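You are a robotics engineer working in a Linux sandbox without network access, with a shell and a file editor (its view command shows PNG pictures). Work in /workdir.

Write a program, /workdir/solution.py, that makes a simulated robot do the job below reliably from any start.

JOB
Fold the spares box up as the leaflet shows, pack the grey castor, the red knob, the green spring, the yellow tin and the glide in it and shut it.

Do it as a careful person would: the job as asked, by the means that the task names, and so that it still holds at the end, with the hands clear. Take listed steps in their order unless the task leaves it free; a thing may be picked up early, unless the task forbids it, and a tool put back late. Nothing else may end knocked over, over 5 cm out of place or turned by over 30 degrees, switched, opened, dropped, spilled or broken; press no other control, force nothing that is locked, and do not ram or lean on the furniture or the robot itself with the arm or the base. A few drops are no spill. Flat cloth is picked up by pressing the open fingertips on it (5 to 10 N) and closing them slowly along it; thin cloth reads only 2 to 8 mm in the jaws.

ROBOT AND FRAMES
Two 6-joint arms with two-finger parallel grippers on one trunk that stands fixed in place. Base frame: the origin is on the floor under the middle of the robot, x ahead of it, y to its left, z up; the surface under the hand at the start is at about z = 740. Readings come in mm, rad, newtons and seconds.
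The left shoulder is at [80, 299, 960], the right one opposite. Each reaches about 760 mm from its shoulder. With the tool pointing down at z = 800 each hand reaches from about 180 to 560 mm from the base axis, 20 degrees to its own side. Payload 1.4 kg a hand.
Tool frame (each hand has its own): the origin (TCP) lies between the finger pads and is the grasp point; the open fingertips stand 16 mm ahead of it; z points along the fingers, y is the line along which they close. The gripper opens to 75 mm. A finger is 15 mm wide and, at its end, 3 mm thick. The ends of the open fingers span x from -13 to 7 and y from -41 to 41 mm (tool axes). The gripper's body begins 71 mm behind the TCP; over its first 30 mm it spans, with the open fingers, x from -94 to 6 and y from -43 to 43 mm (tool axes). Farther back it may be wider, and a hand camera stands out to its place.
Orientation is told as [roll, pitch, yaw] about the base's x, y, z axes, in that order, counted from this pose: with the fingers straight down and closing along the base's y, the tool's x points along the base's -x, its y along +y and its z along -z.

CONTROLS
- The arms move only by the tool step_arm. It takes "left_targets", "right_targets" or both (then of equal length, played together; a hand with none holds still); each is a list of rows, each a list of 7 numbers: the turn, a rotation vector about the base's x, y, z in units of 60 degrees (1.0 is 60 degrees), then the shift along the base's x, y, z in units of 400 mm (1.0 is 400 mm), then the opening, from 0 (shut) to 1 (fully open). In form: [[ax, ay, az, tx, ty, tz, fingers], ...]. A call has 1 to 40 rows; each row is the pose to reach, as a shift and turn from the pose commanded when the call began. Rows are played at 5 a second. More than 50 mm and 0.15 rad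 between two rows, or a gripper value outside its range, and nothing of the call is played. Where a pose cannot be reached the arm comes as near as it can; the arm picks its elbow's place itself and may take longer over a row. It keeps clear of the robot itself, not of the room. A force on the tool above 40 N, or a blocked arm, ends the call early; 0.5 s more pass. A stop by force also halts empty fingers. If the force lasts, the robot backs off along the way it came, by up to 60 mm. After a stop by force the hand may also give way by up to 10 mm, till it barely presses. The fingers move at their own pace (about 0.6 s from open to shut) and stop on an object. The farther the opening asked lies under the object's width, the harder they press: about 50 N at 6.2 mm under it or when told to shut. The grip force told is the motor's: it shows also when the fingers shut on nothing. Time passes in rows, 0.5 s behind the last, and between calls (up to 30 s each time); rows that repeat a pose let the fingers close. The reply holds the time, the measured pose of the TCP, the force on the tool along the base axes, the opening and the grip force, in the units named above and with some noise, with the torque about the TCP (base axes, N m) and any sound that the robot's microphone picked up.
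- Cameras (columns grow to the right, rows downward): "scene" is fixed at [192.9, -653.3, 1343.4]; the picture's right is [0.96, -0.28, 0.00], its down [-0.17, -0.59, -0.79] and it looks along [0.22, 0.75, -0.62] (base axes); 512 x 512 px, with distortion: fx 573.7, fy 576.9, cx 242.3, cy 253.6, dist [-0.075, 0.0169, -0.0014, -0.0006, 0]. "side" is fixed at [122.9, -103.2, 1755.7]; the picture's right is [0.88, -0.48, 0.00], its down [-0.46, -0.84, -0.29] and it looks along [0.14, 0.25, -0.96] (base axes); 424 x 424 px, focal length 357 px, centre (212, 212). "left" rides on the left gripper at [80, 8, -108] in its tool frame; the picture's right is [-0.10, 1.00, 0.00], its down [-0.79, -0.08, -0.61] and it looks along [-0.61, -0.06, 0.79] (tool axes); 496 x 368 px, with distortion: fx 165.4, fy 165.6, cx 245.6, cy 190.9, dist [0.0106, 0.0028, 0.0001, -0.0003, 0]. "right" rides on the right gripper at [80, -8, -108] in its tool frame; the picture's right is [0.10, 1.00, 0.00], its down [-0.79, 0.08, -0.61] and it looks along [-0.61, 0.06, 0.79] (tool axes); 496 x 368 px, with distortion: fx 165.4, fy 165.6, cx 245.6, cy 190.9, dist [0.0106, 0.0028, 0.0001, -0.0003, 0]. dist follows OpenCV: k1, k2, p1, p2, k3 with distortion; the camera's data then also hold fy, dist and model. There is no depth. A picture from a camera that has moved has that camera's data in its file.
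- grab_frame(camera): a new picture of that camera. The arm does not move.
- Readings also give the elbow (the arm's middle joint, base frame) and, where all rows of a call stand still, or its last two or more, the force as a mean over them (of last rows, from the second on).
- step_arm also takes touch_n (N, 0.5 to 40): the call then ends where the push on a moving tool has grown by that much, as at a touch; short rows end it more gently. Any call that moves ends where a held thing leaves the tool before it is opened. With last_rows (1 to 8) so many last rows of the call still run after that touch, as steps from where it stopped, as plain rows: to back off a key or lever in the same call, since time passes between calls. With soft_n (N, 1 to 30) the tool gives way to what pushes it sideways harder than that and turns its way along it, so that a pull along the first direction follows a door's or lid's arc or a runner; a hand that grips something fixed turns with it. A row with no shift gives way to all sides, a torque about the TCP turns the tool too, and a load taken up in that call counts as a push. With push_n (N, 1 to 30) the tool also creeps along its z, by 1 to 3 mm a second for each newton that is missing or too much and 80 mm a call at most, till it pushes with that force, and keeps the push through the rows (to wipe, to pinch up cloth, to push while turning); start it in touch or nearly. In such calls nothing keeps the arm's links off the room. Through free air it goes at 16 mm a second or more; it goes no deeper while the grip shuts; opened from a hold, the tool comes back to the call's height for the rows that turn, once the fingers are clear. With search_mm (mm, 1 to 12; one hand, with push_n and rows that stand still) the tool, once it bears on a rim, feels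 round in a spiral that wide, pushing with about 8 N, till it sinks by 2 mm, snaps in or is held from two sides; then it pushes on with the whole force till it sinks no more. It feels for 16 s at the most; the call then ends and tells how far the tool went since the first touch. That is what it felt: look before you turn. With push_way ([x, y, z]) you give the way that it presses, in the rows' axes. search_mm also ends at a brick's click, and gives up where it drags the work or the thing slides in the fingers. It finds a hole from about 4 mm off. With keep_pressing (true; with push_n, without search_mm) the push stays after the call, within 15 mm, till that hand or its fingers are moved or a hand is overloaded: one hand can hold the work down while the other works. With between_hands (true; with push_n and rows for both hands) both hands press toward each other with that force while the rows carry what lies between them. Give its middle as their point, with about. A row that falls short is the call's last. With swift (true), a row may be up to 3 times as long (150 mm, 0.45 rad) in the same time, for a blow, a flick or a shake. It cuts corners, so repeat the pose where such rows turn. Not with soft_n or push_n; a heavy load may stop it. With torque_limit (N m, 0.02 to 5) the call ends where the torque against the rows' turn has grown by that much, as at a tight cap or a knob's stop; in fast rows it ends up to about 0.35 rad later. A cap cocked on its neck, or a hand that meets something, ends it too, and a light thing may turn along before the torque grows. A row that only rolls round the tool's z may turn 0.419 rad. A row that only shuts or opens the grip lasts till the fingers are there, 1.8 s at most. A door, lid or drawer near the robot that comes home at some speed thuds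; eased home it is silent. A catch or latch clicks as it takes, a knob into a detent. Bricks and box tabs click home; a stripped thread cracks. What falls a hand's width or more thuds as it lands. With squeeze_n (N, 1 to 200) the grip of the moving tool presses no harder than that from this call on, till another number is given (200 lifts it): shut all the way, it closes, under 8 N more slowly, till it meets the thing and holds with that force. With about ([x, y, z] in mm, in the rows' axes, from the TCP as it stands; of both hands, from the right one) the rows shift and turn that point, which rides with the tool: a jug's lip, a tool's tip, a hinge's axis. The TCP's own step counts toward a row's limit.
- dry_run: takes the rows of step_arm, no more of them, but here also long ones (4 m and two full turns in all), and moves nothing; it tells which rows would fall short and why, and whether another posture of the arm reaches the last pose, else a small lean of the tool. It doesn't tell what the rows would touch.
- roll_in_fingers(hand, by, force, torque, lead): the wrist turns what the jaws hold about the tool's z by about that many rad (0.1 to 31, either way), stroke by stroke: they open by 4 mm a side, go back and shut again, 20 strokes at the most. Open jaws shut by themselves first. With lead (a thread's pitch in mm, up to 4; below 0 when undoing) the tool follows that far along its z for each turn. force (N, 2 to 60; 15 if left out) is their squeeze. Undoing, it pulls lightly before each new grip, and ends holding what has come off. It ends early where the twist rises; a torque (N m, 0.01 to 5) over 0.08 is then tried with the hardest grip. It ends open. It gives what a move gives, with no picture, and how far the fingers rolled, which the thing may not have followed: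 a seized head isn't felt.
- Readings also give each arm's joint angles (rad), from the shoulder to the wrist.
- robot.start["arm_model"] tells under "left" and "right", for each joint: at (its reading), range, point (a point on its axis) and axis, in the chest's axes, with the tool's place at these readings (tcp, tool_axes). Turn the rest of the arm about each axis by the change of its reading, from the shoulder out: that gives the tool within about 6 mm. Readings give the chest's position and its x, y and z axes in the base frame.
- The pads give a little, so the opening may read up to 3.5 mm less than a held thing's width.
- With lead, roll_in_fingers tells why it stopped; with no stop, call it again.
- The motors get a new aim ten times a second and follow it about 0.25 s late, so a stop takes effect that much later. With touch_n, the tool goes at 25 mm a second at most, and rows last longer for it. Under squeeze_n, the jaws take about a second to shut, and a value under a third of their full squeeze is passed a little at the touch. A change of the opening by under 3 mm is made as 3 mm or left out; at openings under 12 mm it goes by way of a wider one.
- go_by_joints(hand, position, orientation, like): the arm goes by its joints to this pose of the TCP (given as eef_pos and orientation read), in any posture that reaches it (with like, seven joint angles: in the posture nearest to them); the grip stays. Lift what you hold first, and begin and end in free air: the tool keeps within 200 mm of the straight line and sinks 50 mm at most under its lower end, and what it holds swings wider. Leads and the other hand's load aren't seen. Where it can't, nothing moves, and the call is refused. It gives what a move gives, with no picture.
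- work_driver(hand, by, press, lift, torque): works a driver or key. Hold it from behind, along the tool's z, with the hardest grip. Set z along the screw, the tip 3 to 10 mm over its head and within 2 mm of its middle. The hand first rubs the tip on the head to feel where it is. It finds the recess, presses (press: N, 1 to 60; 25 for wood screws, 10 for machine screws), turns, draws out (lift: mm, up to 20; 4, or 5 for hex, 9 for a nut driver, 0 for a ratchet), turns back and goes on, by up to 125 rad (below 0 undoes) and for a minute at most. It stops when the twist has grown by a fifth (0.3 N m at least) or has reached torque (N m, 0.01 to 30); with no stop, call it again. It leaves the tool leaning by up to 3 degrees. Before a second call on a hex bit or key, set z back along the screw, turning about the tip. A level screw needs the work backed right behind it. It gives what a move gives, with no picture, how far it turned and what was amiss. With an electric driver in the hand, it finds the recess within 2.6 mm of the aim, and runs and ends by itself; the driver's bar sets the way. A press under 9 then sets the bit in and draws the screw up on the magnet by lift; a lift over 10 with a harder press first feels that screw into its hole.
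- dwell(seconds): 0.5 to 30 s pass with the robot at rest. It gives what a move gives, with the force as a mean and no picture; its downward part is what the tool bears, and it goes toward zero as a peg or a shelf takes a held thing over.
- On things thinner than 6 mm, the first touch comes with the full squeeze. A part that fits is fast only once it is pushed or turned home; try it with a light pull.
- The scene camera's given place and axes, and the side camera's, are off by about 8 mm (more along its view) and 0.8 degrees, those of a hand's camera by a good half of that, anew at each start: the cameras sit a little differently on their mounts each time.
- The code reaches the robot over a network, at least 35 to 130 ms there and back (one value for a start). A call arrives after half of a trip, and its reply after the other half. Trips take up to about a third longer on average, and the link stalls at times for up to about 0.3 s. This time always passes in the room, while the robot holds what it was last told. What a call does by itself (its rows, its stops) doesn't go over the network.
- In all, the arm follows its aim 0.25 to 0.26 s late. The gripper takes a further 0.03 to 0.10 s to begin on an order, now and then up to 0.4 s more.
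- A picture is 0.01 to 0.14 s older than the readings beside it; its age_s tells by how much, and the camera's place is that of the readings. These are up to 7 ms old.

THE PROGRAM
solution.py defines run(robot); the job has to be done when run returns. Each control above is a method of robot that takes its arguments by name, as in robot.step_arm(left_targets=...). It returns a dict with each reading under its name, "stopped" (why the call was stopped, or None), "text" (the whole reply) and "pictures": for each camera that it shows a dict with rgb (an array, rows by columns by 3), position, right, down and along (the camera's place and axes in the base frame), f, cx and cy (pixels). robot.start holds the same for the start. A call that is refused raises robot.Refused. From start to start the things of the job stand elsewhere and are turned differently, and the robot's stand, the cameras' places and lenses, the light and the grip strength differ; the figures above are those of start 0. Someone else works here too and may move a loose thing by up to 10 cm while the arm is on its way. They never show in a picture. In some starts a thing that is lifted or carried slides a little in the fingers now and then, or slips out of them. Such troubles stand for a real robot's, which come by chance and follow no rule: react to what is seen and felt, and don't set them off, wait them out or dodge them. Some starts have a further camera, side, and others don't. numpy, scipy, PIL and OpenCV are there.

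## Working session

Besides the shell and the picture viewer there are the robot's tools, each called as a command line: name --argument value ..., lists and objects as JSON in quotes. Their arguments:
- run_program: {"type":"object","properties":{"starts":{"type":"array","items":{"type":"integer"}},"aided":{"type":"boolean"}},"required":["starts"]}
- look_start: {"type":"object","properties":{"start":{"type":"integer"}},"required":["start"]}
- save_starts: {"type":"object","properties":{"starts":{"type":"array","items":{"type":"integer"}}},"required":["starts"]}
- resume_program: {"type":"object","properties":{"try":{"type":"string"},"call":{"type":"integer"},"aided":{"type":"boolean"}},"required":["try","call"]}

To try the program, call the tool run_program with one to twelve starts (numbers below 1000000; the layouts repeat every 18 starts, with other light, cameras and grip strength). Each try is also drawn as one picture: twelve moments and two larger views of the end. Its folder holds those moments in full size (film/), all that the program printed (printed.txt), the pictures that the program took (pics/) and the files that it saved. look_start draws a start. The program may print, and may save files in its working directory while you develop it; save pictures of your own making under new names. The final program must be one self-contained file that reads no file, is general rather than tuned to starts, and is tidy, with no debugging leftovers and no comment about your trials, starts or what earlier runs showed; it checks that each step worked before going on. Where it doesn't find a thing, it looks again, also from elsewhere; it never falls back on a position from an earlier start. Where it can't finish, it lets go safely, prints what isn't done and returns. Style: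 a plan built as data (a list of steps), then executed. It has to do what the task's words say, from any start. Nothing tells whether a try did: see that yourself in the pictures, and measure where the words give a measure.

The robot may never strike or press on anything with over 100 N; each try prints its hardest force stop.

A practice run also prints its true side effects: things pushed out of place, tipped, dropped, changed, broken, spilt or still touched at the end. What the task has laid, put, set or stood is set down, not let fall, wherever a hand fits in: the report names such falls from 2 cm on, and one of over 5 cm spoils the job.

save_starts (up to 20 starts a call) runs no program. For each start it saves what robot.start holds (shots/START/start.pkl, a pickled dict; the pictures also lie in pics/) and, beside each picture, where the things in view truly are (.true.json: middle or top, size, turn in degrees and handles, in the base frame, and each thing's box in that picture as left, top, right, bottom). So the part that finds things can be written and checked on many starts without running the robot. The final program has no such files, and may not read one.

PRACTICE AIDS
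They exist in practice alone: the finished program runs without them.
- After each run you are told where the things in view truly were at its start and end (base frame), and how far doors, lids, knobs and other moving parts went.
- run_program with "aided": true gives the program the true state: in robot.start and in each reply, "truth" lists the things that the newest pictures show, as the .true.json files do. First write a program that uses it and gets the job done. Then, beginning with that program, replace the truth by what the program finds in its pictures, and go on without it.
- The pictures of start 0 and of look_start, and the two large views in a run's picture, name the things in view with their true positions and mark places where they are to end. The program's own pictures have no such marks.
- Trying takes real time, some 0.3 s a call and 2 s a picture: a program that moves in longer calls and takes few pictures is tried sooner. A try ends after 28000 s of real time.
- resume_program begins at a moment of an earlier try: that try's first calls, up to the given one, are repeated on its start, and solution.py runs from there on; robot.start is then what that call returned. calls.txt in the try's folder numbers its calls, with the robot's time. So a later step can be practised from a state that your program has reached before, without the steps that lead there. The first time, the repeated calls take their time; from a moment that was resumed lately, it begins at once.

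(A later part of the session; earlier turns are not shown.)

```bash
cd /workdir; cat src/e_find.py; cat src/h_job.py
```

```text
from d_plan import *
# ---------------------------------------------------------------- finding things on the table

CELL = 2.0
TABLE_TOP = np.stack(np.meshgrid(np.arange(80, 860, CELL), np.arange(-640, 640, CELL), indexing='ij'), -1)
FAR_EDGE = 770
LIKENESS, LIKENESS_IN_BOX = 0.45, 0.28  # the least match at which a spare counts as seen
PAD = np.array([-1, 0, 7.0])
TABLE_GREY, CARD_BROWN = (1, 1, 1), (0.65, 0.52, 0.35)
LEAFLET_HALF, LEAFLET_LEAN = 210, rad(30)
LEAFLET = np.array([[-np.cos(LEAFLET_LEAN), 0, np.sin(LEAFLET_LEAN), 0], [1, 0, 0, 200], [0, 0, 1, 270],
                    [0, 1, 0, LEAFLET_HALF], [0, -1, 0, LEAFLET_HALF]])


def square(half, cell):
    return np.stack(np.meshgrid(*[np.arange(-(half // cell), half // cell + 1) * cell] * 2, indexing='ij'), -1)


def plan_view(lens, places, height):
    """The picture as it falls on these places of a level plane over the table, and how well each is seen."""
    points = apply(inverse(lens.pose), vec(places[..., 0], places[..., 1], TABLE + height))
    return sample(lens.image, lens.pixels(points)), lens.shows(points, 2) * (300 / np.linalg.norm(points, axis=-1)) ** 6


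def overview(lenses, height):
    """The table from above, put together from several pictures, and where it was seen."""
    views = [plan_view(lens, TABLE_TOP, height) for lens in lenses]
    total = sum(weight for _, weight in views)
    return np.float32(sum(rgb * weight[..., None] for rgb, weight in views) / (total[..., None] + 1e-12)), total > 0


def paint(canvas, cell, points, eye, height, colour):
    """Fill the outline of a convex body as it falls, seen from `eye`, on a plan view centred on the origin."""
    fallen = eye + (points - eye) * (eye[2] - height) / np.maximum(eye[2] - points[:, 2:], 20)
    cv2.fillConvexPoly(canvas, cv2.convexHull(np.int32(8 * (fallen[:, 1::-1] / cell + len(canvas) // 2))), colour, shift=3)


def best_match(pairs, turns):
    """Where, and how turned, patterns gather most from their views of the table: the share and (x, y, turn)."""
    best = -np.inf, None
    for angle in turns:
        score = 0
        for evidence, pattern in pairs:
            M = cv2.getRotationMatrix2D((len(pattern) // 2,) * 2, np.degrees(angle), 1)
            score += cv2.filter2D(np.float32(evidence[::2, ::2]), -1, cv2.warpAffine(pattern, M, pattern.shape),
                                  borderType=cv2.BORDER_CONSTANT) / abs(pattern).sum() / len(pairs)
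        if score.max() > best[0]:
            best = score.max(), np.r_[TABLE_TOP[::2, ::2].reshape(-1, 2)[score.argmax()], angle]
    return best


def card_evidence(rgb, seen):
    return np.clip((0.12 - abs(warmth(rgb) - 0.25)) / 0.04, -1, 1) * (seen > 0)


def card_mask(eye, folds, cell):
    """Where the card falls on the table, seen from a point in the box frame."""
    card = np.zeros((2 * int(380 // cell) + 1,) * 2, np.float32)
    for name, frame in panel_frames(folds).items():
        paint(card, cell, apply(frame, vec(*PANELS[name].corners.T, 0)), eye, 2, 1)
    return card


def card_pattern(eye, folds):
    """The card (1) and the table round it (-1)."""
    card = card_mask(eye, folds, 2 * CELL)
    return 2 * card - cv2.dilate(card, np.ones((15, 15)))


def find_leaflet(lenses, nearest):
    """The pose of the middle of the leaflet's foot, a bright edge of known length beyond x = `nearest`, or None."""
    rgb, seen = overview(lenses, 0)
    light = cv2.blur(rgb[..., 1] + rgb[..., 2] / 2, (3, 3))
    step = np.roll(light, -2, 0) / (np.roll(light, 2, 0) + 1)
    evidence = np.clip((step - 1.15) / 0.2, 0, 1) * np.roll(warmth(rgb) < 0.14, 3, 0)
    evidence = np.where(cv2.erode(np.uint8(seen), np.ones((7, 7))), evidence, 0.3) * (TABLE_TOP[..., 0] > nearest)
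    x, y = np.moveaxis(abs(square(LEAFLET_HALF + 60, 2 * CELL)), -1, 0)
    share, found = best_match([(evidence, np.float32((x < 1) * np.where(y < LEAFLET_HALF, 1, -1)))], rad(np.arange(-40, 41)))
    return flat_pose(*found) if share > 0.4 else None


def rings(*sizes):
    """Points of level circles, each given by its radius and height."""
    angles = rad(np.arange(0, 360, 18))
    return np.vstack([vec(r * np.cos(angles), r * np.sin(angles), z) for r, z in sizes])


def rod(radius, start, stop, y, z):
    return rings((radius, start), (radius, stop))[:, ::-1] + [0, y, z]


def tones(rgb):
    """Brightness and two hues, on scales where shade only adds a constant."""
    r, g, b = np.moveaxis(np.log(rgb + 0.06), -1, 0)
    return np.float32(np.stack([(r + g + b) / 3, 1.5 * (r - g), g - b], -1))


def detail(view):
    """The fine pattern of a view in tones, with the hues stressed."""
    return (view - cv2.blur(view, (13, 13))) * np.float32([1, 3, 3])


@dataclass
class Spare:
    """A part to be packed: its coloured convex pieces, painted in this order, and where it lies."""
    pieces: list
    balls: list               # (x, y, radius) of upright cylinders that hold it
    grip_height: float
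    width: float
    period: float = 0.0       # the turn in degrees after which it looks the same; 0 if it is round
    grips: tuple = ()         # the hand's yaws on it that give a good hold, if it is not round
    pose: np.ndarray = None
    relayed: bool = False     # whether it was brought nearer for packing
    stuck: bool = False       # whether no way was found to set it aside

    def __post_init__(self):
        self.grips = (*self.grips, *np.add(self.grips, 180))
        self.balls = np.array(self.balls, float)
        self.top = max(points[:, 2].max() for points, _ in self.pieces)

    def grasp(self, yaw, lean):
        return place(spin(2, rad(yaw)) @ hand(0, lean), self.grip_height * UP, PAD)

    def distance(self, points):
        x, y, z = beyond(points, moved(np.eye(3, 4), self.pose))
        beside = np.min([np.sqrt((x - a) ** 2 + (y - b) ** 2) - radius for a, b, radius in self.balls], 0)
        return np.sqrt(np.maximum(beside, 0) ** 2 + np.maximum(z - self.top, 0) ** 2)

    def match(self, lens, near, reach, floor=0.0, cell=1.25):
        """How well (1 is just enough), and at which pose, the part fits a picture within `reach` of a place."""
        places = near + square(reach + 55, cell)
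        rgb, seen = plan_view(lens, places, floor + 20)
        if not seen.any():
            return 0.0, None
        ground = np.median(rgb[seen > 0], 0)
        view = tones(np.where(seen[..., None] > 0, rgb, ground) / ground[1])
        eye, fits = lens.pose[:3, 3] - [*near, TABLE + floor], []
        for yaw in rad(np.arange(0, self.period, 10) if self.period else [0]):
            canvas = np.zeros(square(55, cell).shape[:2] + (3,), np.float32)
            for points, colour in self.pieces:
                paint(canvas, cell, points @ spin(2, yaw).T, eye, 20, colour)
            body = canvas[..., 0] > 0
            canvas[~body] = CARD_BROWN if floor else TABLE_GREY
            mask = cv2.dilate(np.uint8(body), cv2.getStructuringElement(cv2.MORPH_ELLIPSE, (int(16 / cell) | 1,) * 2))
            model, n = cv2.blur(tones(canvas), (3, 3)), len(canvas)
            score = cv2.matchTemplate(view, model, cv2.TM_CCOEFF_NORMED, mask=mask)
            score[~(abs(score) <= 1)] = 0
            i, j = np.unravel_index(score.argmax(), score.shape)
            fine = cv2.matchTemplate(detail(view[i:i + n, j:j + n]), detail(model), cv2.TM_CCOEFF_NORMED).item()
            pose = shift(0, 0, floor) @ flat_pose(*places[i + n // 2, j + n // 2], yaw)
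            likeness = (score[i, j] + fine) / 2 / (LIKENESS_IN_BOX if floor else LIKENESS)
            fits.append((score[i, j] + 2 * fine, likeness, pose))
        return max(fits, key=lambda fit: fit[0])[1:]


def make_spares():
    dark, metal, hood = (0.36, 0.36, 0.38), (1.15, 1.1, 0.95), rings((22.5, 8), (22.5, 25))
    castor = [(rings((20.5, 0), (20.5, 15)), (0.85, 0.85, 0.88)), (rings((17, 15), (17, 25)), (0.15, 0.15, 0.16)),
              (hood[hood[:, 0] > -3], (0.28, 0.28, 0.29)), (rod(6.5, 0, 25, 14, 23), (0.28, 0.28, 0.29)),
              (rod(4, 32, 46, 14, 23), (1.6, 1.55, 1.4)), (rings((19.7, 27), (19.7, 38)), (1.25, 1.25, 1.3)),
              (rings((14.6, 38)), (0.28, 0.28, 0.29))]
    return {'grey castor': Spare(castor, [(0, 1, 22), (24, 15.5, 8), (43, 15.5, 7)], 18, 44, 360, (-20, 0, 20)),
            'red knob': Spare([(rings((21.5, 0), (21.5, 32)), (1.4, 0.38, 0.33))], [(0, 0, 22)], 16, 43),
            'green spring': Spare([(rod(13.5, -18, 18, 0, 13.5), (0.3, 0.66, 0.34))], [(-7, 0, 16), (7, 0, 16)], 13, 27, 180, (-20, 0, 20)),
            'yellow tin': Spare([(rings((23.5, 0), (23.5, 22)), (1.45, 1.1, 0.3))], [(0, 0, 24)], 12, 47),
            'glide': Spare([(rings((21, 0), (21, 6), (8, 17)), dark), (rings((5, 18), (5, 40)), metal)], [(0, 0, 21)], 30, 10)}


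def blobs(lenses, obstacles, count=20):
    """The places on the table that stand out most, in colour, darkness or pattern, from all that lies round them."""
    rgb, seen = overview(lenses, 20)
    rgb[~seen] = ground = np.median(rgb[seen], 0)
    view = tones(rgb / ground[1])
    middle = cv2.blur(np.dstack([view, 3 * abs(view - cv2.blur(view, (9, 9)))[..., 0]]), (15, 15))
    around = [np.roll(middle, np.int32(np.round(22 * vec(np.cos(a), np.sin(a), 0)[:2])), (0, 1)) for a in rad(np.arange(0, 360, 30))]
    contrast = np.percentile(np.linalg.norm(middle - around, axis=-1), 20, axis=0) * seen * (TABLE_TOP[..., 0] < FAR_EDGE)
    for planes in obstacles:
        contrast *= solid_distance(vec(*TABLE_TOP.T, TABLE + 10), planes).T > 0
    peaks = contrast * (contrast == cv2.dilate(contrast, np.ones((21, 21))))
    return TABLE_TOP.reshape(-1, 2)[np.argsort(-peaks.ravel())[:count]]


def best_lens(lenses, near):
    return max(lenses, key=lambda lens: np.percentile(plan_view(lens, near + square(35, 7), 20)[1], 5))


class Finder(Hands):
    """Looking at the table."""

    FIRST_VIEWS = [((295, 300, 930), 0, 0), ((400, 200, 1020), -10, 14), ((380, 170, 960), -65, 0)]
    MORE_VIEWS = [((430, 370, 990), 0, 20), ((270, 430, 930), 45, 0), ((310, 130, 960), -20, 0)]
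    CLOSE_VIEWS = [((350, 150, 880), 0, 0), ((320, 170, 840), -50, 0), ((340, 180, 825), 10, 20)]

    def views(self, views):
        """Pictures by both hands; a view is the left fingertips' place, yaw and lean, mirrored for the right."""
        lenses = []
        for point, yaw, lean in views:
            goals = {arm: place(hand(yaw * arm.side, lean), np.multiply(point, [1, arm.side, 1])) for arm in self.arms}
            ready = [arm for arm in self.arms if self.margins(self.shapes(arm, arm.joints(goals[arm]), OPEN)).min() > 0.8]
            for arm in 2 * sorted(ready, key=lambda arm: arm.side * arm.plan[1, 3]):
                if gap(arm.plan, goals[arm])[0] > 15 or arm.opening < OPEN:
                    self.travel(arm, goals[arm], OPEN).wait(2)
                    self.play()
            lenses += map(self.picture, ready)
        return lenses

    def place_leaflet(self):
        """Find the leaflet in the first pictures, with the cameras as they are now calibrated."""
        for lens in self.first_lenses:
            lens.pose = self.belief.camera(lens, self.belief.x)
        leaflet = find_leaflet(self.first_lenses, self.first_edge + 120)
        if leaflet is not None:
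            self.obstacles = [moved(LEAFLET, leaflet)]

    def find_blank(self, lenses):
        flat = card_pattern(1e4 * UP, {})
        share, found = best_match([(card_evidence(*overview(lenses, 2)), flat)], rad(np.arange(-180, 180, 4)))
        self.belief.expect(Belief.PLACE, found, [15, 15, 0.06])
        self.belief.expect_folds(dict.fromkeys(CREASES, 0), 0.3)
        return share > 0.35 and self.fit(lenses)

    def find_spares(self, lenses, names):
        """Give each of these spares the place where it fits best; returns those that were not found."""
        fits = []
        for near in blobs(lenses, self.obstacles):
            lens, floor = best_lens(lenses, near), 2 * HALF * self.on_card(near)
            fits += [(*spare.match(lens, near, 24, floor), name) for name, spare in self.spares.items()]
        found = {}
        for score, pose, name in sorted(fits, key=lambda fit: -fit[0]):
            if score > 1 and name not in found and all(gap(pose, other)[0] > 25 for other in found.values()):
                found[name] = pose
        for name in set(names) & set(found):
            self.spares[name].pose = found[name]
        return [name for name in names if name not in found]

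    def on_card(self, point):
        local = apply(inverse(self.belief.box()), vec(*point, TABLE))
        return any(card_distance(local, name, frame) < 2 and frame[2, 2] > 0.9
                   for name, frame in panel_frames(self.belief.folds()).items())

    def survey(self):
        """Find the blank, the leaflet and the spares, and calibrate both arms on the blank's outline."""
        self.spares, self.obstacles, lenses = make_spares(), [], self.views(self.FIRST_VIEWS)
        if not self.find_blank(lenses):
            lenses += self.views(self.MORE_VIEWS)
            if not self.find_blank(lenses):
                raise Trouble('the blank was not found')
        outline = apply(self.belief.box(), edge_points(panel_frames({})))
        self.first_edge, self.middle = outline[:, 0].min(), outline[:, 1].mean()
        self.first_lenses = list(lenses)
        self.place_leaflet()
        for lens in self.views(self.CLOSE_VIEWS):
            self.fit([lens])
            self.first_lenses.append(lens)
        self.place_leaflet()
        if missing := self.seek(list(self.spares), lenses):
            raise Trouble('not found: ' + ', '.join(missing))

    def seek(self, names, lenses):
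        """Find spares in these pictures, or else from other places; returns those that were not found."""
        if missing := self.find_spares(lenses, names):
            more = self.views(self.MORE_VIEWS)
            self.fit(more)
            missing = self.find_spares(lenses + more, self.find_spares(more, missing))
        return missing

    def likeliest(self, lenses, guesses):
        """Of these guesses at some creases and the present belief, the one that best explains where card is seen."""
        box, places, folds = self.belief.box(), square(380, CELL), self.belief.folds()
        places = apply(box, vec(places[..., 0], places[..., 1], 0))[..., :2]
        guesses = [{name: folds[name] for name in guesses[0]}, *guesses]
        scores = 15.0 * (np.arange(len(guesses)) == 0)
        for lens in lenses:
            evidence = card_evidence(*plan_view(lens, places, 2))
            eye = apply(inverse(box), lens.pose[:3, 3])
            scores += [np.sum(evidence * card_mask(eye, folds | guess, CELL)) for guess in guesses]
        return guesses[scores.argmax()]

    def telling_views(self, arm, creases):
        """Poses of a hand, first those from which the card's outline tells most about these creases."""
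        box, folds = self.belief.box(), self.belief.folds()
        x, y, z, yaw = grid(range(-160, 161, 80), range(-160, 321, 80), (120, 190), range(-135, 181, 45)).T
        poses = box @ place(hand(yaw), vec(x, y, z))
        poses = poses[(joint_room(arm.joints(poses)) > 0.15) & (poses[:, 1, 3] * arm.side > -120)]
        poses = poses[self.clearances(arm, arm.joints(poses), 0).min(1) > 2.5]
        frames, lens, worth = panel_frames(folds), self.sights[arm], []
        points = np.array([edge_points(panel_frames(folds | bent)) for bent in ({}, *[{c: folds[c] + 1} for c in creases])])
        for pose in poses:
            V = inverse(pose @ MOUNT[arm.name]) @ box
            index, pixels, normals = silhouette(lens, {name: V @ T for name, T in frames.items()}, 3)
            motion = np.sum((lens.pixels(apply(V, points[1:, index])) - pixels) * normals, -1)
            worth.append(np.log(len(index) + 1) + np.sum(np.log(abs(motion).sum(1) + 0.5) / np.arange(1, len(creases) + 1)))
        return poses[np.argsort(worth)[::-1]]

    def view_box(self, creases):
        """A telling picture by each hand, while the other keeps out of the way."""
        lenses = []
        for arm in sorted(self.arms, key=lambda arm: arm.side * arm.plan[1, 3]):
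            self.park(self.other(arm))
            for pose in self.telling_views(arm, creases)[:1]:
                self.travel(arm, pose, 0).wait(2)
                self.play()
                lenses.append(self.picture(arm))
        return lenses

    def inspect(self, doubts=()):
        """Look at the box with both hands: where it lies now, and which guess of each list of doubts holds."""
        prior = self.belief
        for least in (0.6, 0.45):
            lenses = self.view_box([name for guesses in doubts for name in guesses[0]]) if least > 0.5 else self.views(self.FIRST_VIEWS)
            fits = []
            for lost in (False, True):
                self.belief = copy.deepcopy(prior)
                if lost:
                    self.find_box(lenses)
                for guesses in doubts * min(len(doubts), 2):
                    self.belief.expect_folds(self.likeliest(lenses, guesses), 4)
                fits.append(self.belief.fitted(lenses))
                if fits[-1][0] > 0.75:
                    break
            self.belief = prior
            if self.adopt(lenses, *max(fits, key=lambda fit: fit[0]), least):
                return
        raise Trouble('the box does not look as it should')

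    def find_box(self, lenses):
        for spread in (40, 8):
            to_box = inverse(self.belief.box())
            pairs = [(card_evidence(*plan_view(lens, TABLE_TOP, 2)),
                      card_pattern(apply(to_box, lens.pose[:3, 3]), self.belief.folds())) for lens in lenses]
            _, found = best_match(pairs, self.belief.x[2] + rad(np.linspace(-spread, spread, 17)))
            self.belief.expect(Belief.PLACE, found, [7, 7, 0.04])
from g_lid import *
# ---------------------------------------------------------------- the job


@contextlib.contextmanager
def despite(what):
    """Tell of a trouble in this block, and go on."""
    try:
        yield
    except Trouble as trouble:
        print(f'{what}: {trouble}')


def guesses(angles):
    return [dict(zip(angles, row)) for row in grid(*angles.values())]


class Job(Lidder):
    """The steps of the plan. Each does the next thing that its goal still needs and says whether the goal is met."""

    doubts = in_the_way = ()
    surveyed = False

    def angle(self, name):
        return self.belief.folds()[name]

    def short_of(self, names, least):
        return sorted((name for name in names if self.angle(name) < least), key=lambda name: self.angle(name) < 7)

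    def check(self):
        self.inspect(self.doubts)

    def find_things(self):
        self.survey()
        self.surveyed = True
        return True

    def stand_up(self, names, over, least):
        """Fold flaps so far over that they spring back to at least this angle."""
        def strokes(job, name):
            cost = job.choose(job.cracking(name))[0] if job.angle(name) < 7 else 0
            job.belief.expect_folds({name: max(job.angle(name), 14)}, 1)
            return cost if cost == np.inf else cost / 2 + job.choose(job.folding_over(name, over), job.holding_for(name))[0]

        if self.short_of(names, least):
            name = self.pick(self.short_of(names, least), strokes, 2.9)
            rest, ears = self.angle(name), [ear for ear in EARS if PANELS[ear].parent == name]
            angle = min(max(over, rest + 78), 172)
            self.doubts = [guesses({name: np.arange(0, 42 if rest < 7 else rest_after(angle) + 9, 5)}),
                           *[guesses({ear: range(-45, 1, 5)}) for ear in ears]]
            if rest < 7:
                self.crack(name)
            else:
                self.fold_over(name, angle)
            self.check()
        return not self.short_of(names, least)

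    def loosen_front(self):
        """Tip the front's free edge off the table while there is room for that."""
        self.make_room(lambda job: job.choose(job.cracking('inner'))[0], 1.5)
        self.doubts = [[{'top': a, 'inner': a * 0.6} for a in range(0, 20, 2)]]
        self.crack('inner')
        self.check()
        return self.angle('top') + self.angle('inner') / 2 > 4

    def ear_turn(self, name):
        """The cost of turning an ear in, in one go or two, and how far to turn it first."""
        rest, hold = self.angle(name), self.holding_anywhere()
        best = self.choose(self.turning_ear(name, 162), hold)[0] - 0.5, 162
        for first in (90, 130, 55) if best[0] > 2.4 and rest < 15 else ():
            cost = self.choose(self.turning_ear(name, first), hold)[0]
            if cost < best[0]:
                self.belief.x[Belief.FOLDS[CREASES.index(name)]] = rest_after(first)
                best = min(best, (max(cost, self.choose(self.turning_ear(name, 162), hold)[0]), first))
                self.belief.x[Belief.FOLDS[CREASES.index(name)]] = rest
        return best

    def turn_ears_in(self, names):
        if self.short_of(names, 80):
            name = self.pick(self.short_of(names, 80), lambda job, name: job.ear_turn(name)[0], 2.9)
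            self.doubts = [guesses({name: range(-45, 94, 8)})]
            self.turn_ear(name, self.ear_turn(name)[1])
        return not self.short_of(names, 80)

    def build_front(self):
        self.make_room(lambda job: job.choose(job.rolling_front(), job.holding_base())[0], 2.4)
        self.doubts = [[dict(zip(FRONT, (front, *bends))) for front in range(0, 60, 8)
                        for bends in ((8, 5), (22, 8), (36, 14), (46, 32), (68, 32), (55, 64))]]
        if not self.rolled():
            self.clicks = 0
        if self.clicks or self.roll_front():
            for along in (0, -50, 50):
                self.press_top(along, -71)
                if self.clicks:
                    break
        self.check()
        return self.clicks > 0 and self.rolled()

    def lid_work(self):
        """The cost of the hardest stroke that is still to be made with the lid."""
        costs = []
        if self.angle('back') + self.angle('lid') < 14:
            costs.append(self.choose(self.lifting_lid(), self.tray_hold())[0])
            self.belief.expect_folds({'back': 20}, 1)
        if self.angle('back') < 35 and sum(costs) < np.inf:
            costs.append(self.choose(self.swinging_lid(22, 28), self.tray_hold())[0])
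            self.belief.expect_folds({'back': 44, 'lid': 6}, 1)
        if sum(costs) < np.inf:
            costs.append(self.choose(self.lid_swing(), self.wall_hold())[0])
        return max(costs)

    def stand_back(self):
        if not self.turn_ears_in(self.in_the_way):
            return False
        self.make_room(Job.lid_work, 3)
        before, self.doubts = self.angle('back'), [guesses({'back': range(0, 70, 5), 'lid': range(0, 43, 7)})]
        if before + self.angle('lid') < 14:
            self.lift_lid()
        elif before < 35:
            self.raise_back()
        self.check()
        if self.angle('back') < min(before + 8, 35):  # an ear that has swung out blocks the wall
            self.in_the_way = BACK_EARS
            self.belief.expect_folds(dict.fromkeys(BACK_EARS, 78), 1)
        return self.angle('back') > 35

    def put_in(self, name):
        self.doubts = ()
        if self.handled:
            self.find_again()
        if not self.under_lid(name):
            self.pack(name)
        if self.under_lid(name):
            self.packed.append(name)
        return name in self.packed

    def close_up(self):
        self.doubts = [guesses({'back': range(0, 91, 10), 'lid': range(0, 61, 10), 'flap': (25, 55)})
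                       + guesses({'back': [90], 'lid': (72, 79, 86), 'flap': [95]})]
        if self.angle('back') + self.angle('lid') < 160:
            self.make_room(Job.lid_work, 3.5)
            self.shut_lid()
            self.check()
        if self.angle('back') + self.angle('lid') > 160:
            self.press_top(0, -45)
            self.check()
        return self.angle('back') + self.angle('lid') > 174

    def let_go(self):
        """Set down what is carried, take the hands off the work and draw them back."""
        for arm in self.arms:
            arm.rows = []
        for arm in self.arms:
            if arm.load and arm.width > 4:
                with despite('putting back'):
                    self.travel(arm, shift(0, 0, 60) @ arm.load.pose).go(arm.load.pose, step=8).wait(2)
                    self.play()
            arm.load, arm.bulk = None, 0.0
            arm.go(arm.pose()).wait(3, min(arm.width + 20, OPEN) if arm.width > 1 else 0)
        with despite('opening the hands'):
            self.play(squeeze_n=UNLIMITED)
        for arm in 2 * sorted(self.arms, key=lambda arm: -arm.plan[2, 3]):
            with despite('backing off'):
                self.back_off(arm)
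        for arm in 2 * sorted(self.arms, key=lambda arm: arm.side * arm.plan[1, 3]):
            with despite('drawing back'):
                self.park(arm)

    def back_off(self, arm):
        """A short move, upwards if it can, that gains most room from the work and the other arm."""
        ways = grid((-30, 0, 30), (-30, 0, 30), (0, 20, 45))
        q = arm.joints(rigid(p=ways * np.linspace(0.25, 1, 4)[:, None, None]) @ arm.plan)
        room = np.array([self.clearances(arm, each, arm.width) for each in q])
        cost = np.exp(-np.clip(room, -4, 3)).sum((0, 2)) + np.linalg.norm(ways - 20 * UP, axis=1) / 200
        arm.go(rigid(p=ways[cost.argmin()]) @ arm.plan, step=10)
        self.play()

    def recover(self):
        """After a trouble: hands off, and a fresh look at the box and the spares."""
        for arm in self.arms:
            if gap(arm.plan, arm.home)[0] > 25:
                arm.mishaps.append(arm.q)
        self.let_go()
        if self.surveyed:
            self.belief.loosen(6)
            self.check()
        if self.handled:
            self.find_again()

    def find_again(self):
        """Look for the spare that was last handled or missed; one that was let go in the box may be hidden there."""
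        lenses = self.views(self.FIRST_VIEWS)
        self.fit(lenses)
        if self.seek([self.handled], lenses) and not self.in_box(self.handled):
            raise Trouble(f'the {self.handled} is not found')
        self.handled = None


@dataclass
class Step:
    what: str
    action: callable
    arguments: tuple = ()
    tries: int = 5


PLAN = [Step('find the blank and the spares', Job.find_things),
        Step('fold the side walls up', Job.stand_up, (SIDES, 152, 84), 12),
        Step('lift the edge of the front', Job.loosen_front),
        Step('turn the four ears in', Job.turn_ears_in, (EARS,), 14),
        Step('raise the front and roll the inner wall in till its tabs click', Job.build_front, tries=7),
        Step('fold the wings up', Job.stand_up, (WINGS, 168, 87), 12),
        Step('fold the flap up', Job.stand_up, (('flap',), 108, 48), 7),
        Step('raise the back wall', Job.stand_back, tries=10),
        *[Step(f'pack the {name}', Job.put_in, (name,), 7) for name in ('grey castor', 'red knob', 'green spring', 'yellow tin', 'glide')],
        Step('shut the lid', Job.close_up)]


def perform(job, step):
    """Work at a step until its goal is met; says whether it was."""
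    for _ in range(step.tries):
        try:
            if step.action(job, *step.arguments):
                return True
        except Trouble as trouble:
            print(f'{step.what}: {trouble}')
            with despite('looking again'):
                job.recover()
    return False


def run(robot):
    job = Job(robot)
    for number, step in enumerate(PLAN):
        if not perform(job, step):
            print('Not done: ' + '; '.join(step.what for step in PLAN[number:]))
            break
    job.let_go()
```

```bash
cd /workdir; cat src/e_move.py
```

```text
from e_find import *
# ---------------------------------------------------------------- holding, sliding and carrying

SHUT = np.vstack([FINGER, FINGER * [1, -1, 1, 1]])
FLOOR = 2 * HALF
INSIDE = np.array([[-80, -52], [80, 63]])  # the part of the floor that wings and flap leave free
LAYOUTS = [{'grey castor': (-33 * s, 22, 70 + 50 * s), 'red knob': (0, -28, 0), 'green spring': (55 * s, -28, 0),
            'yellow tin': (37 * s, 34, 0), 'glide': (-55 * s, -27, 0)} for s in (1, -1)]  # x, y and turn of each in the box
LEANS = (-10, 5, 20, 32, 44)
HANDY = np.array([405, -15])               # where the arms get at all sides of the box


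def stands_out(R, direction, depth=12):
    """How far the last `depth` mm of the shut fingers stand out from their tip in this direction."""
    near = SHUT[SHUT[:, 2] > TIP[2] - depth]
    way = times(np.swapaxes(R, -1, -2), direction)
    return np.max(way @ (near[:, :3] - TIP).T + near[:, 3], -1)


def clear(move, offset, **more):
    """A waypoint beside another, with no push."""
    return replace(move, pose=rigid(p=offset) @ move.pose, force=np.zeros(3), torque=np.zeros(3), **more)


def past_shelf(arm, pose, spare_pose):
    """How much farther out a hand has to stand for its camera to see a spare past the shelf."""
    eye, near = (pose @ MOUNT[arm.name])[..., :3, 3], spare_pose[..., 0, 3] - 24
    edge, top = SHELF[0, 3] + 8, SHELF[3, 3]
    return np.maximum(edge - (near - edge) * (eye[..., 2] - top) / (top - TABLE) - eye[..., 0], 0)


def stations(way, step):
    """Places (x, y, yaw) of the box along a way, about `step` apart."""
    legs = [np.linspace(a, b, int(np.linalg.norm((b - a) * [1, 1, 250]) / step) + 2)[1:] for a, b in zip(way, way[1:])]
    return np.vstack([way[0], *legs])


class Mover(Finder):
    """Strokes that hold the card down, slide it, and carry the spares."""

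    handled = None

    def lying(self):
        """The panels that lie on the table, or nearly."""
        return tuple(name for name, T in panel_frames(self.belief.folds()).items() if T[2, 2] > 0.9)

    def holding(self, xs, ys, best, on_wall=False, leans=(-28, 0, 28), way=(), folds={}):
        """Shut fingers press the card down at one of these places, if they can near `best`, and lead it along `way`."""
        touches = (*FRONT, *FRONT_EARS, 'lid', 'flap') if on_wall else self.lying()

        def moves(arm, options):
            x, y, yaw, lean_x, lean_y = options.T
            R, box = hand(yaw, lean_x, lean_y), self.belief.box()
            low = FLOOR + WALL * on_wall + stands_out(R, -UP)
            over = [Move(box @ place(R, vec(x, y, low + z)), step=20, folds=folds, touches=touches * (z < 20))
                    for z in (70, 12, 0)]
            down, press = replace(over[2], force=-11 * UP, step=3, pause=1), arm.firmest(over[2].pose)
            cost = np.hypot(lean_x, lean_y) / 80 + on_wall * np.cos(rad(yaw)) ** 2 / 2
            if len(way):
                return [*over[:2], replace(down, cost=cost),
                        *[replace(down, pose=flat_pose(*to) @ inverse(box) @ down.pose, box=flat_pose(*to)) for to in way[1:]]]
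            return [*over[:2], down, replace(over[2], force=vec(0, 0, -press), cost=cost + (19 - press) / 5)]

        def mismatch(options, work):
            return np.hypot(*(options[:, :2] - best(work)).T) / 80

        options, frames = grid(xs, ys, range(-135, 181, 45), (-20, 0, 20), leans), panel_frames(self.belief.folds())
        off_card = np.min([card_distance(options[:, :3] * [1, 1, 0], name, frames[name]) for name in self.lying()], 0)
        return Stroke(options[(off_card < 2) | on_wall], moves, mismatch)

    def chosen(self, stroke, hold=None, arms=None):
        choice = self.choose(stroke, hold, arms)[1]
        if choice is None:
            raise NoRoom('no room for the hands')
        return choice

    def begin(self, stroke, hold=None):
        """Choose a stroke, take hold, look from its first pose; returns the arm, its moves and the holder."""
        arm, option, held = self.chosen(stroke, hold)
        holder = self.other(arm) if hold else None
        if holder:
            first = hold.moves(holder, held)[0]
            self.travel(holder, first.pose, 0).wait(1)
            self.play()
            self.look(holder)
            *down, press = hold.moves(holder, held)
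            self.follow(holder, down)
            self.play()
            self.note('hold', holder)
            holder.go(holder.pose(), press.push())
            self.play()
            self.belief.loosen(4)
        else:
            self.park(self.other(arm))
        first = stroke.moves(arm, option)[0]
        self.travel(arm, first.pose, first.opening).wait(1)
        self.play()
        self.look(arm)
        return arm, stroke.moves(arm, option), holder

    def end(self, holder, slack=4):
        if holder:
            holder.rise(18)
            self.play()
        self.belief.loosen(slack)

    def pinch(self, names, options, height, folds={}):
        """Poses in the box frame with the pads on both faces of a panel, the tips this far from its crease.

        An option is the panel's number among the names, the place along its crease, the hand's flip and its lean.
        """
        number, along, flip, lean = options
        frames = panel_frames(self.belief.folds() | folds)
        F = np.array([frames[name] @ crease_frame(name) for name in names])[np.int32(number)] @ rigid(spin(1, np.pi / 2))
        return F @ place(spin(0, rad(lean)) @ hand(90 * flip), vec(0, along, height))

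    def dragging(self, way):
        """A standing side wall is pinched at its top and the box is led along a way of places (x, y, yaw)."""
        standing = [name for name in SIDES if 65 < self.belief.folds()[name] < 105]

        def moves(arm, options):
            def move(box, height, opening=3, **more):
                return Move(box @ self.pinch(standing, options.T, WALL - 20 + height), opening, touches=standing, box=box,
                            grip=3 * (opening == 3), **more)

            start, *places = [self.belief.box(), *[flat_pose(*to) for to in way[1:]]]
            return [move(start, 60, 36, cost=abs(options.T[1]) / 100 + abs(options.T[3]) / 60), move(start, 0, 36, step=12),
                    move(start, 0, pause=3), move(start, 3), *[move(to, 3, step=10) for to in places],
                    move(places[-1], 0, pause=2), move(places[-1], 0, 24, pause=2), move(places[-1], 70, 24, pause=1)]

        return Stroke(grid(range(len(standing)), (-35, 0, 35), (-1, 1), (-30, -15, 0, 15, 30)), moves) if standing else None

    def shift_box(self, way):
        """Drag the box along a way by a wall, or if none can be held, slide it under the fingertips."""
        stroke = self.dragging(way)
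        if stroke is None or self.choose(stroke)[1] is None:
            return self.slide(way)
        arm, moves, _ = self.begin(stroke)
        self.follow(arm, moves[1:3])
        self.play()
        if arm.width < 1.0:
            raise Trouble('the side wall is not in the fingers')
        self.follow(arm, moves[3:-2])
        self.belief.expect(Belief.PLACE, way[-1], [7, 7, 0.05])
        self.play()
        self.note('*dragged', arm)
        self.follow(arm, moves[-2:])
        self.play()
        self.look(arm)

    def slide(self, way):
        """Both hands press on the card, far apart, and lead it along a way of places (x, y, yaw)."""
        front = self.holding((-35, 0, 35), (-105, -35), None, way=way)
        lid = self.holding((-35, 0, 35), (170, 215), lambda work: (0, 215), way=way)
        arm, option, held = self.chosen(front, lid)
        strokes = {arm: (front, option), self.other(arm): (lid, held)}
        for arm, (stroke, option) in strokes.items():
            self.travel(arm, stroke.moves(arm, option)[0].pose, 0).wait(1)
            self.play()
        for arm in strokes:
            self.look(arm)
        for arm, (stroke, option) in strokes.items():
            self.follow(arm, stroke.moves(arm, option)[:3])
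        self.play()
        grips = {arm: inverse(self.belief.box()) @ arm.pose() for arm in strokes}
        pulls = {arm: np.zeros(2) for arm in strokes}
        for station in [*stations([self.belief.x[Belief.PLACE], *way[1:]], 10)[1:], *[way[-1]] * 3]:
            for arm, grip in grips.items():
                arm.go(flat_pose(*station) @ grip, [*pulls[arm], -11]).wait(1)
            self.level()
            self.play()
            for arm, pull in pulls.items():
                pulls[arm] = capped(pull + 0.55 * arm.force_for(arm.lag() * [1, 1, 0])[:2], 13)
                self.note('slide', arm)
        for arm in strokes:
            arm.go(arm.pose(), -9 * UP).rise(18)
        self.play()
        self.belief.expect(Belief.PLACE, way[-1], [10, 10, 0.05])
        self.inspect()

    def card_points(self, places):
        """Points round the card's panels with the box at each of these places."""
        return apply(flat_pose(*np.transpose(places))[:, None], edge_points(panel_frames(self.belief.folds()))[::5])

    def way_to(self, goal):
        """A way for the box that keeps it off the leaflet and the shelf, or None."""
        start = self.belief.x[Belief.PLACE]
        nearer = [min(start[0], goal[0]) - back for back in (0, 25)]
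        for via in [[], *[[np.r_[x, start[1:]]] for x in nearer], *[[np.r_[x, start[1:]], np.r_[x, goal[1:]]] for x in nearer]]:
            points = self.card_points(stations([start, *via, goal], 12))
            room = np.min([solid_distance(points, planes).min(1) for planes in [SHELF - [0, 0, 0, -4], *self.obstacles]], 0)
            if room[-1] > 14 and room.min() > min(room[0] - 0.5, 12):
                return [start, *via, goal]
        return None

    def near_card(self, way, wanted=30):
        """The spares on the table that the card would come close to on this way, or leave less room than wanted."""
        points = self.card_points(stations(way, 15))
        room = np.r_[np.full(len(points) - 1, 16), wanted]
        return [name for name, spare in self.spares.items()
                if name not in self.packed and (spare.distance(points).min(1) < room).any()]

    def effort(self, strokes, goal, without=()):
        """What the strokes would cost with the box at this place and these spares out of the way."""
        trial = copy.copy(self)
        trial.belief, trial.spares = copy.deepcopy(self.belief), {k: v for k, v in self.spares.items() if k not in without}
        trial.belief.x[Belief.PLACE] = goal
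        return strokes(trial) + max(self.first_edge + 50 - goal[0], 0) / 20  # the base stays where table was seen

    def make_room(self, strokes, easy):
        """Slide the box, and set spares aside, unless the strokes (a function that rates them) are easy as things lie."""
        for _ in range(3):
            cost = self.effort(strokes, self.belief.x[Belief.PLACE]) - 0.6
            if cost < easy:
                return
            self.place_leaflet()
            cost, way, blocking = self.better_place(strokes, cost, easy)
            if way is None:
                return
            if all(self.clear_away(name, way) for name in blocking) and len(way) > 1:
                self.shift_box([self.belief.x[Belief.PLACE], *way[1:]])
            easy = max(easy, cost) + 0.3

    def clear_away(self, name, way):
        """Take a spare out of the box's way; says whether a hand could."""
        try:
            self.set_aside(name, way, self.spares[name].pose[:3, 3])
        except NoRoom:
            if self.handled:
                raise
            self.spares[name].stuck = True
        return not self.spares[name].stuck

    def pick(self, names, strokes, easy):
        """The first of these panels whose strokes are easy as things lie, or else the easiest, with room made for it."""
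        costs = {}
        for name in names:
            costs[name] = self.effort(functools.partial(strokes, name=name), self.belief.x[Belief.PLACE])
            if costs[name] - 0.6 < easy:
                return name
        name = min(costs, key=costs.get)
        self.make_room(functools.partial(strokes, name=name), easy)
        return name

    def better_place(self, strokes, cost, easy):
        """What the strokes cost at a better place for the box, the way there, and the spares that are in that way."""
        here, best, tried = self.belief.x[Belief.PLACE], (cost, None, ()), 0
        straight = np.pi * np.round(here[2] / np.pi)
        goals = grid(range(325, 446, 20), HANDY[1] + np.arange(-120, 121, 40), straight + rad([-22, -14, -7, 0, 7, 14, 22]))
        odd = (np.linalg.norm((goals - [*HANDY, straight]) / [50, 150, 0.6], axis=1)
               + np.linalg.norm((goals - here) / [500, 500, 2], axis=1))
        ways = itertools.islice(filter(None, map(self.way_to, goals[np.argsort(odd)])), 24)
        for way, wanted in itertools.chain([([here], 30)], zip(ways, itertools.cycle([30] * 7 + [100])), [([here], 100)]):
            blocking = self.near_card(way, wanted)
            if len(way) == 1 and not blocking or any(self.spares[name].stuck for name in blocking):
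                continue
            cost, tried = self.effort(strokes, way[-1], blocking) + 0.2 * len(blocking), tried + 1
            if cost < best[0]:
                best = cost, way, blocking
            if best[0] < easy + tried / 12:
                break
        return best

    def taking(self, name):
        """A spare is gripped from above and lifted; an option is the hand's yaw on it and its lean."""
        spare = self.spares[name]

        def moves(arm, options):
            yaw, lean = options.T
            wide = min(spare.width + 36, OPEN)

            def move(height, opening, **more):
                return Move(shift(0, 0, height) @ spare.pose @ spare.grasp(yaw, lean), opening, touches=(name,), **more)

            cost = abs(lean - 10) / 50 + np.minimum(abs(np.sin(rad(yaw))) * 2, 0.8) * bool(spare.period)
            out = past_shelf(arm, move(55, wide).pose, spare.pose)
            return [clear(move(70, OPEN), vec(out, 0, 0), cost=cost + out / 40), clear(move(40, wide), vec(out, 0, 0), pause=1),
                    move(40, wide, step=15), move(0, wide, step=8, pause=1),
                    move(0, spare.width, grip=OPEN, pause=5), move(60, spare.width, grip=OPEN, step=15)]

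        return Stroke(grid(spare.grips or range(0, 360, 20), LEANS), moves)

    def setting(self, name, goals, costs):
        """A spare is set down; an option is the grasp and the number of one of these poses."""
        spare = self.spares[name]

        def moves(arm, options):
            yaw, lean, goal = options.T

            def move(height, free=0, **more):
                pose = shift(0, 0, height) @ goals[np.int32(goal)] @ spare.grasp(yaw, lean)
                return Move(pose, spare.width + free, grip=OPEN * (free == 0), touches=(name,), **more)

            cost = costs[np.int32(goal)] + past_shelf(arm, move(70).pose, goals[np.int32(goal)]) / 20
            return [move(75, cost=cost), move(12, step=12), move(0, force=-1.5 * UP, step=3, pause=2),
                    move(0, 9, pause=3), move(70, 9, step=12)]

        return Stroke(grid(spare.grips or [0], LEANS, range(len(goals))), moves)

    def plan_carry(self, name, taking, setting, slack):
        """The arm and grasp with which a spare is taken and set down most easily, and the ways to set it down then.

        To do both with one grasp may cost `slack` more than to do each in the easiest way.
        """
        best, choice, apart = np.inf, None, np.full(2, np.inf)
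        for arm in self.arms:
            (takes, costs, _), (sets, set_costs, _) = (self.rate(arm, s.moves(arm, s.options)) for s in (taking, setting))
            apart = np.minimum(apart, [costs.min(initial=np.inf), set_costs.min(initial=np.inf)])
            for grasp, cost in zip(taking.options[takes], costs):
                same = (setting.options[sets, :2] == grasp * [bool(self.spares[name].period), 1]).all(1)
                if same.any() and cost + set_costs[same].min() < best:
                    best, choice = cost + set_costs[same].min(), (arm, grasp, replace(setting, options=setting.options[sets[same]]))
        if choice is None or best > apart.sum() + slack:
            raise NoRoom(f'no hand can carry the {name} there')
        return choice

    def sight(self, arm, name):
        """Look for a spare where it should be; says how far off it is."""
        spare, lens, self.handled = self.spares[name], self.picture(arm), name
        self.fit([lens])
        for reach in (20,) if self.in_box(name) else (20, 120):
            score, pose = spare.match(lens, spare.pose[:2, 3], reach, spare.pose[2, 3] - TABLE)
            others = [other.pose for other in self.spares.values() if other is not spare and other.pose is not None]
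            if score > 1 and all(gap(pose, other)[0] > 22 for other in others):
                if spare.period:
                    turns = [pose @ rigid(spin(2, a)) for a in rad(np.arange(0, 360, spare.period))]
                    pose = min(turns, key=lambda turned: gap(turned, spare.pose)[1])
                (distance, angle), spare.pose, self.handled = gap(pose, spare.pose), pose, None
                return distance + 20 * angle
        raise Trouble(f'the {name} is not where it was')

    def carry(self, name, goals, costs, slack=np.inf):
        """Pick a spare up and set it down at the best of these poses."""
        spare, taking = self.spares[name], self.taking(name)
        for tolerance in (9, 9, 12, 16, 20):
            arm, grasp, setting = self.plan_carry(name, taking, self.setting(name, goals, costs), slack)
            self.park(self.other(arm))
            self.travel(arm, taking.moves(arm, grasp)[0].pose, OPEN).wait(2)
            self.play()
            if self.sight(arm, name) > tolerance:
                continue
            self.follow(arm, taking.moves(arm, grasp)[1:2])
            self.play()
            if self.sight(arm, name) < tolerance:
                break
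        else:
            raise Trouble(f'the {name} does not stay where it is seen')
        self.handled, (*_, above, down, grip, lift) = name, taking.moves(arm, grasp)
        self.follow(arm, [above, down])
        self.play()
        self.note('down', arm)
        if arm.lag()[2] < -9:
            raise Trouble(f'the fingers do not get down beside the {name}')
        self.bear(arm, name, [grip], squeeze_n=30)
        arm.load, arm.bulk = down, 26.0
        self.bear(arm, name, [lift])
        option = self.chosen(setting, arms=[arm])[1]
        self.travel(arm, setting.moves(arm, option)[0].pose).wait(2)
        self.bear(arm, name, [])
        self.fit([self.picture(arm)])
        moves = setting.moves(arm, option)
        self.bear(arm, name, moves[:3])
        self.note('*set', arm)
        if arm.lag()[2] < -14:
            raise Trouble(f'the {name} does not get down')
        spare.pose = rigid(p=-arm.lag() * [1, 1, 0]) @ goals[int(option[2])]
        arm.load, arm.bulk = None, 0.0
        self.follow(arm, moves[3:])
        self.play(squeeze_n=UNLIMITED)
        self.handled = None
        return arm

    def bear(self, arm, name, moves, **options):
        self.follow(arm, moves)
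        self.play(**options)
        self.check_load(arm, name)

    def check_load(self, arm, name):
        if not 0.6 * self.spares[name].width < arm.width < self.spares[name].width + 14:
            raise Trouble(f'the {name} is not in the fingers')

    def set_aside(self, name, way, near):
        """Carry a spare to a free place near this point that is well clear of the box's way."""
        spare, last = self.spares[name], way[-1]
        places = np.array([*stations(way, 15), [*HANDY, np.pi * np.round(last[2] / np.pi)]])
        before_front = apply(flat_pose(*places[-2:].T), [0, -235, 0])
        card = np.vstack([self.card_points(places).reshape(-1, 3)[::3], before_front])
        spots = grid(np.arange(max(self.first_edge + 20, 240), 570, 20), self.middle + np.arange(-520, 521, 20), [TABLE + 10])
        room = [np.linalg.norm(spots[:, None] - card, axis=-1).min(1) - 15,
                *[solid_distance(spots, planes) - 30 for planes in self.obstacles],
                *[other.distance(spots) for other in self.spares.values() if other is not spare]]
        cost = np.linalg.norm(spots - near, axis=1) / 150 + np.exp((65 - np.min(room, 0)) / 12)
        best = np.argsort(cost)[:8]
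        x, y, yaw = np.r_[tuple(np.c_[spots[best, :2], np.full(len(best), a)] for a in rad(np.arange(0, 360, 45)))].T
        self.sight(self.carry(name, flat_pose(x, y, yaw), np.tile(cost[best], 8)), name)

    def places_in_box(self, name, reach, step):
        """Poses for a spare within reach of its slot in either layout, and how much is wrong with each."""
        spare, box, poses, costs = self.spares[name], self.belief.box(), [], []
        shifts = np.arange(-reach, reach + 1, step)
        offsets = grid(shifts, shifts, (-15, 0, 15) if spare.period and reach < 20 else range(0, 360, 30))
        for layout in LAYOUTS:
            x, y, yaw = (layout[name] + offsets).T
            pose = box @ rigid(spin(2, rad(yaw)), vec(x, y, FLOOR))
            centres, radii = apply(pose[:, None], spare.balls * [1, 1, 0]), spare.balls[:, 2]
            local = apply(inverse(box), centres)[..., :2]
            room = [np.minimum(local - INSIDE[0], INSIDE[1] - local).min(-1) + 6,
                    *[self.spares[other].distance(centres) for other in self.packed]]
            astray = sum(np.linalg.norm(self.spares[other].pose[:2, 3] - apply(box, vec(*layout[other][:2], 0))[:2])
                         for other in self.packed)
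            poses.append(pose)
            costs.append(np.hypot(*offsets.T[:2]) / 12 + np.exp((4 - (np.min(room, 0) - radii).min(1)) / 2) + astray / 30
                         + bool(spare.period) * 20 * np.sin(np.pi * offsets[:, 2] / 360) ** 2)
        poses, costs = np.vstack(poses), np.hstack(costs)
        best = np.argsort(costs)[:min(np.sum(costs < costs.min() + 2 + reach / 8), 200 if spare.period else 900)]
        return poses[best], costs[best]

    def pack(self, name):
        """Set a spare down in its slot, by way of a handier place if that helps, or else wherever it fits."""
        spare = self.spares[name]
        for reach, step, slack in ((5, 5, 1.2), (5, 5, 1.2), (15, 5, np.inf), (120, 8, np.inf)):
            try:
                return self.sight(self.carry(name, *self.places_in_box(name, reach, step), slack), name)
            except NoRoom:
                if self.handled or reach > 15:
                    raise
            if not spare.relayed:
                spare.relayed = True
                self.set_aside(name, [self.belief.x[Belief.PLACE]], vec(self.belief.x[0], spare.pose[1, 3], TABLE))

    def in_box(self, name):
        """Whether a spare lies within the walls of the box."""
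        x, y, _ = apply(inverse(self.belief.box()), self.spares[name].pose[:3, 3])
        return self.belief.folds()['front'] > 80 and abs(x) < 90 and abs(y) < 70

    def under_lid(self, name):
        """Whether a spare lies where it does not keep wings or flap from coming down."""
        spare = self.spares[name]
        centres = apply(inverse(self.belief.box()) @ spare.pose, spare.balls * [1, 1, 0])[:, :2]
        room = np.minimum(centres - INSIDE[0], INSIDE[1] + [0, 10] - centres).min(1) - spare.balls[:, 2]
        return self.in_box(name) and room.min() > -8
```

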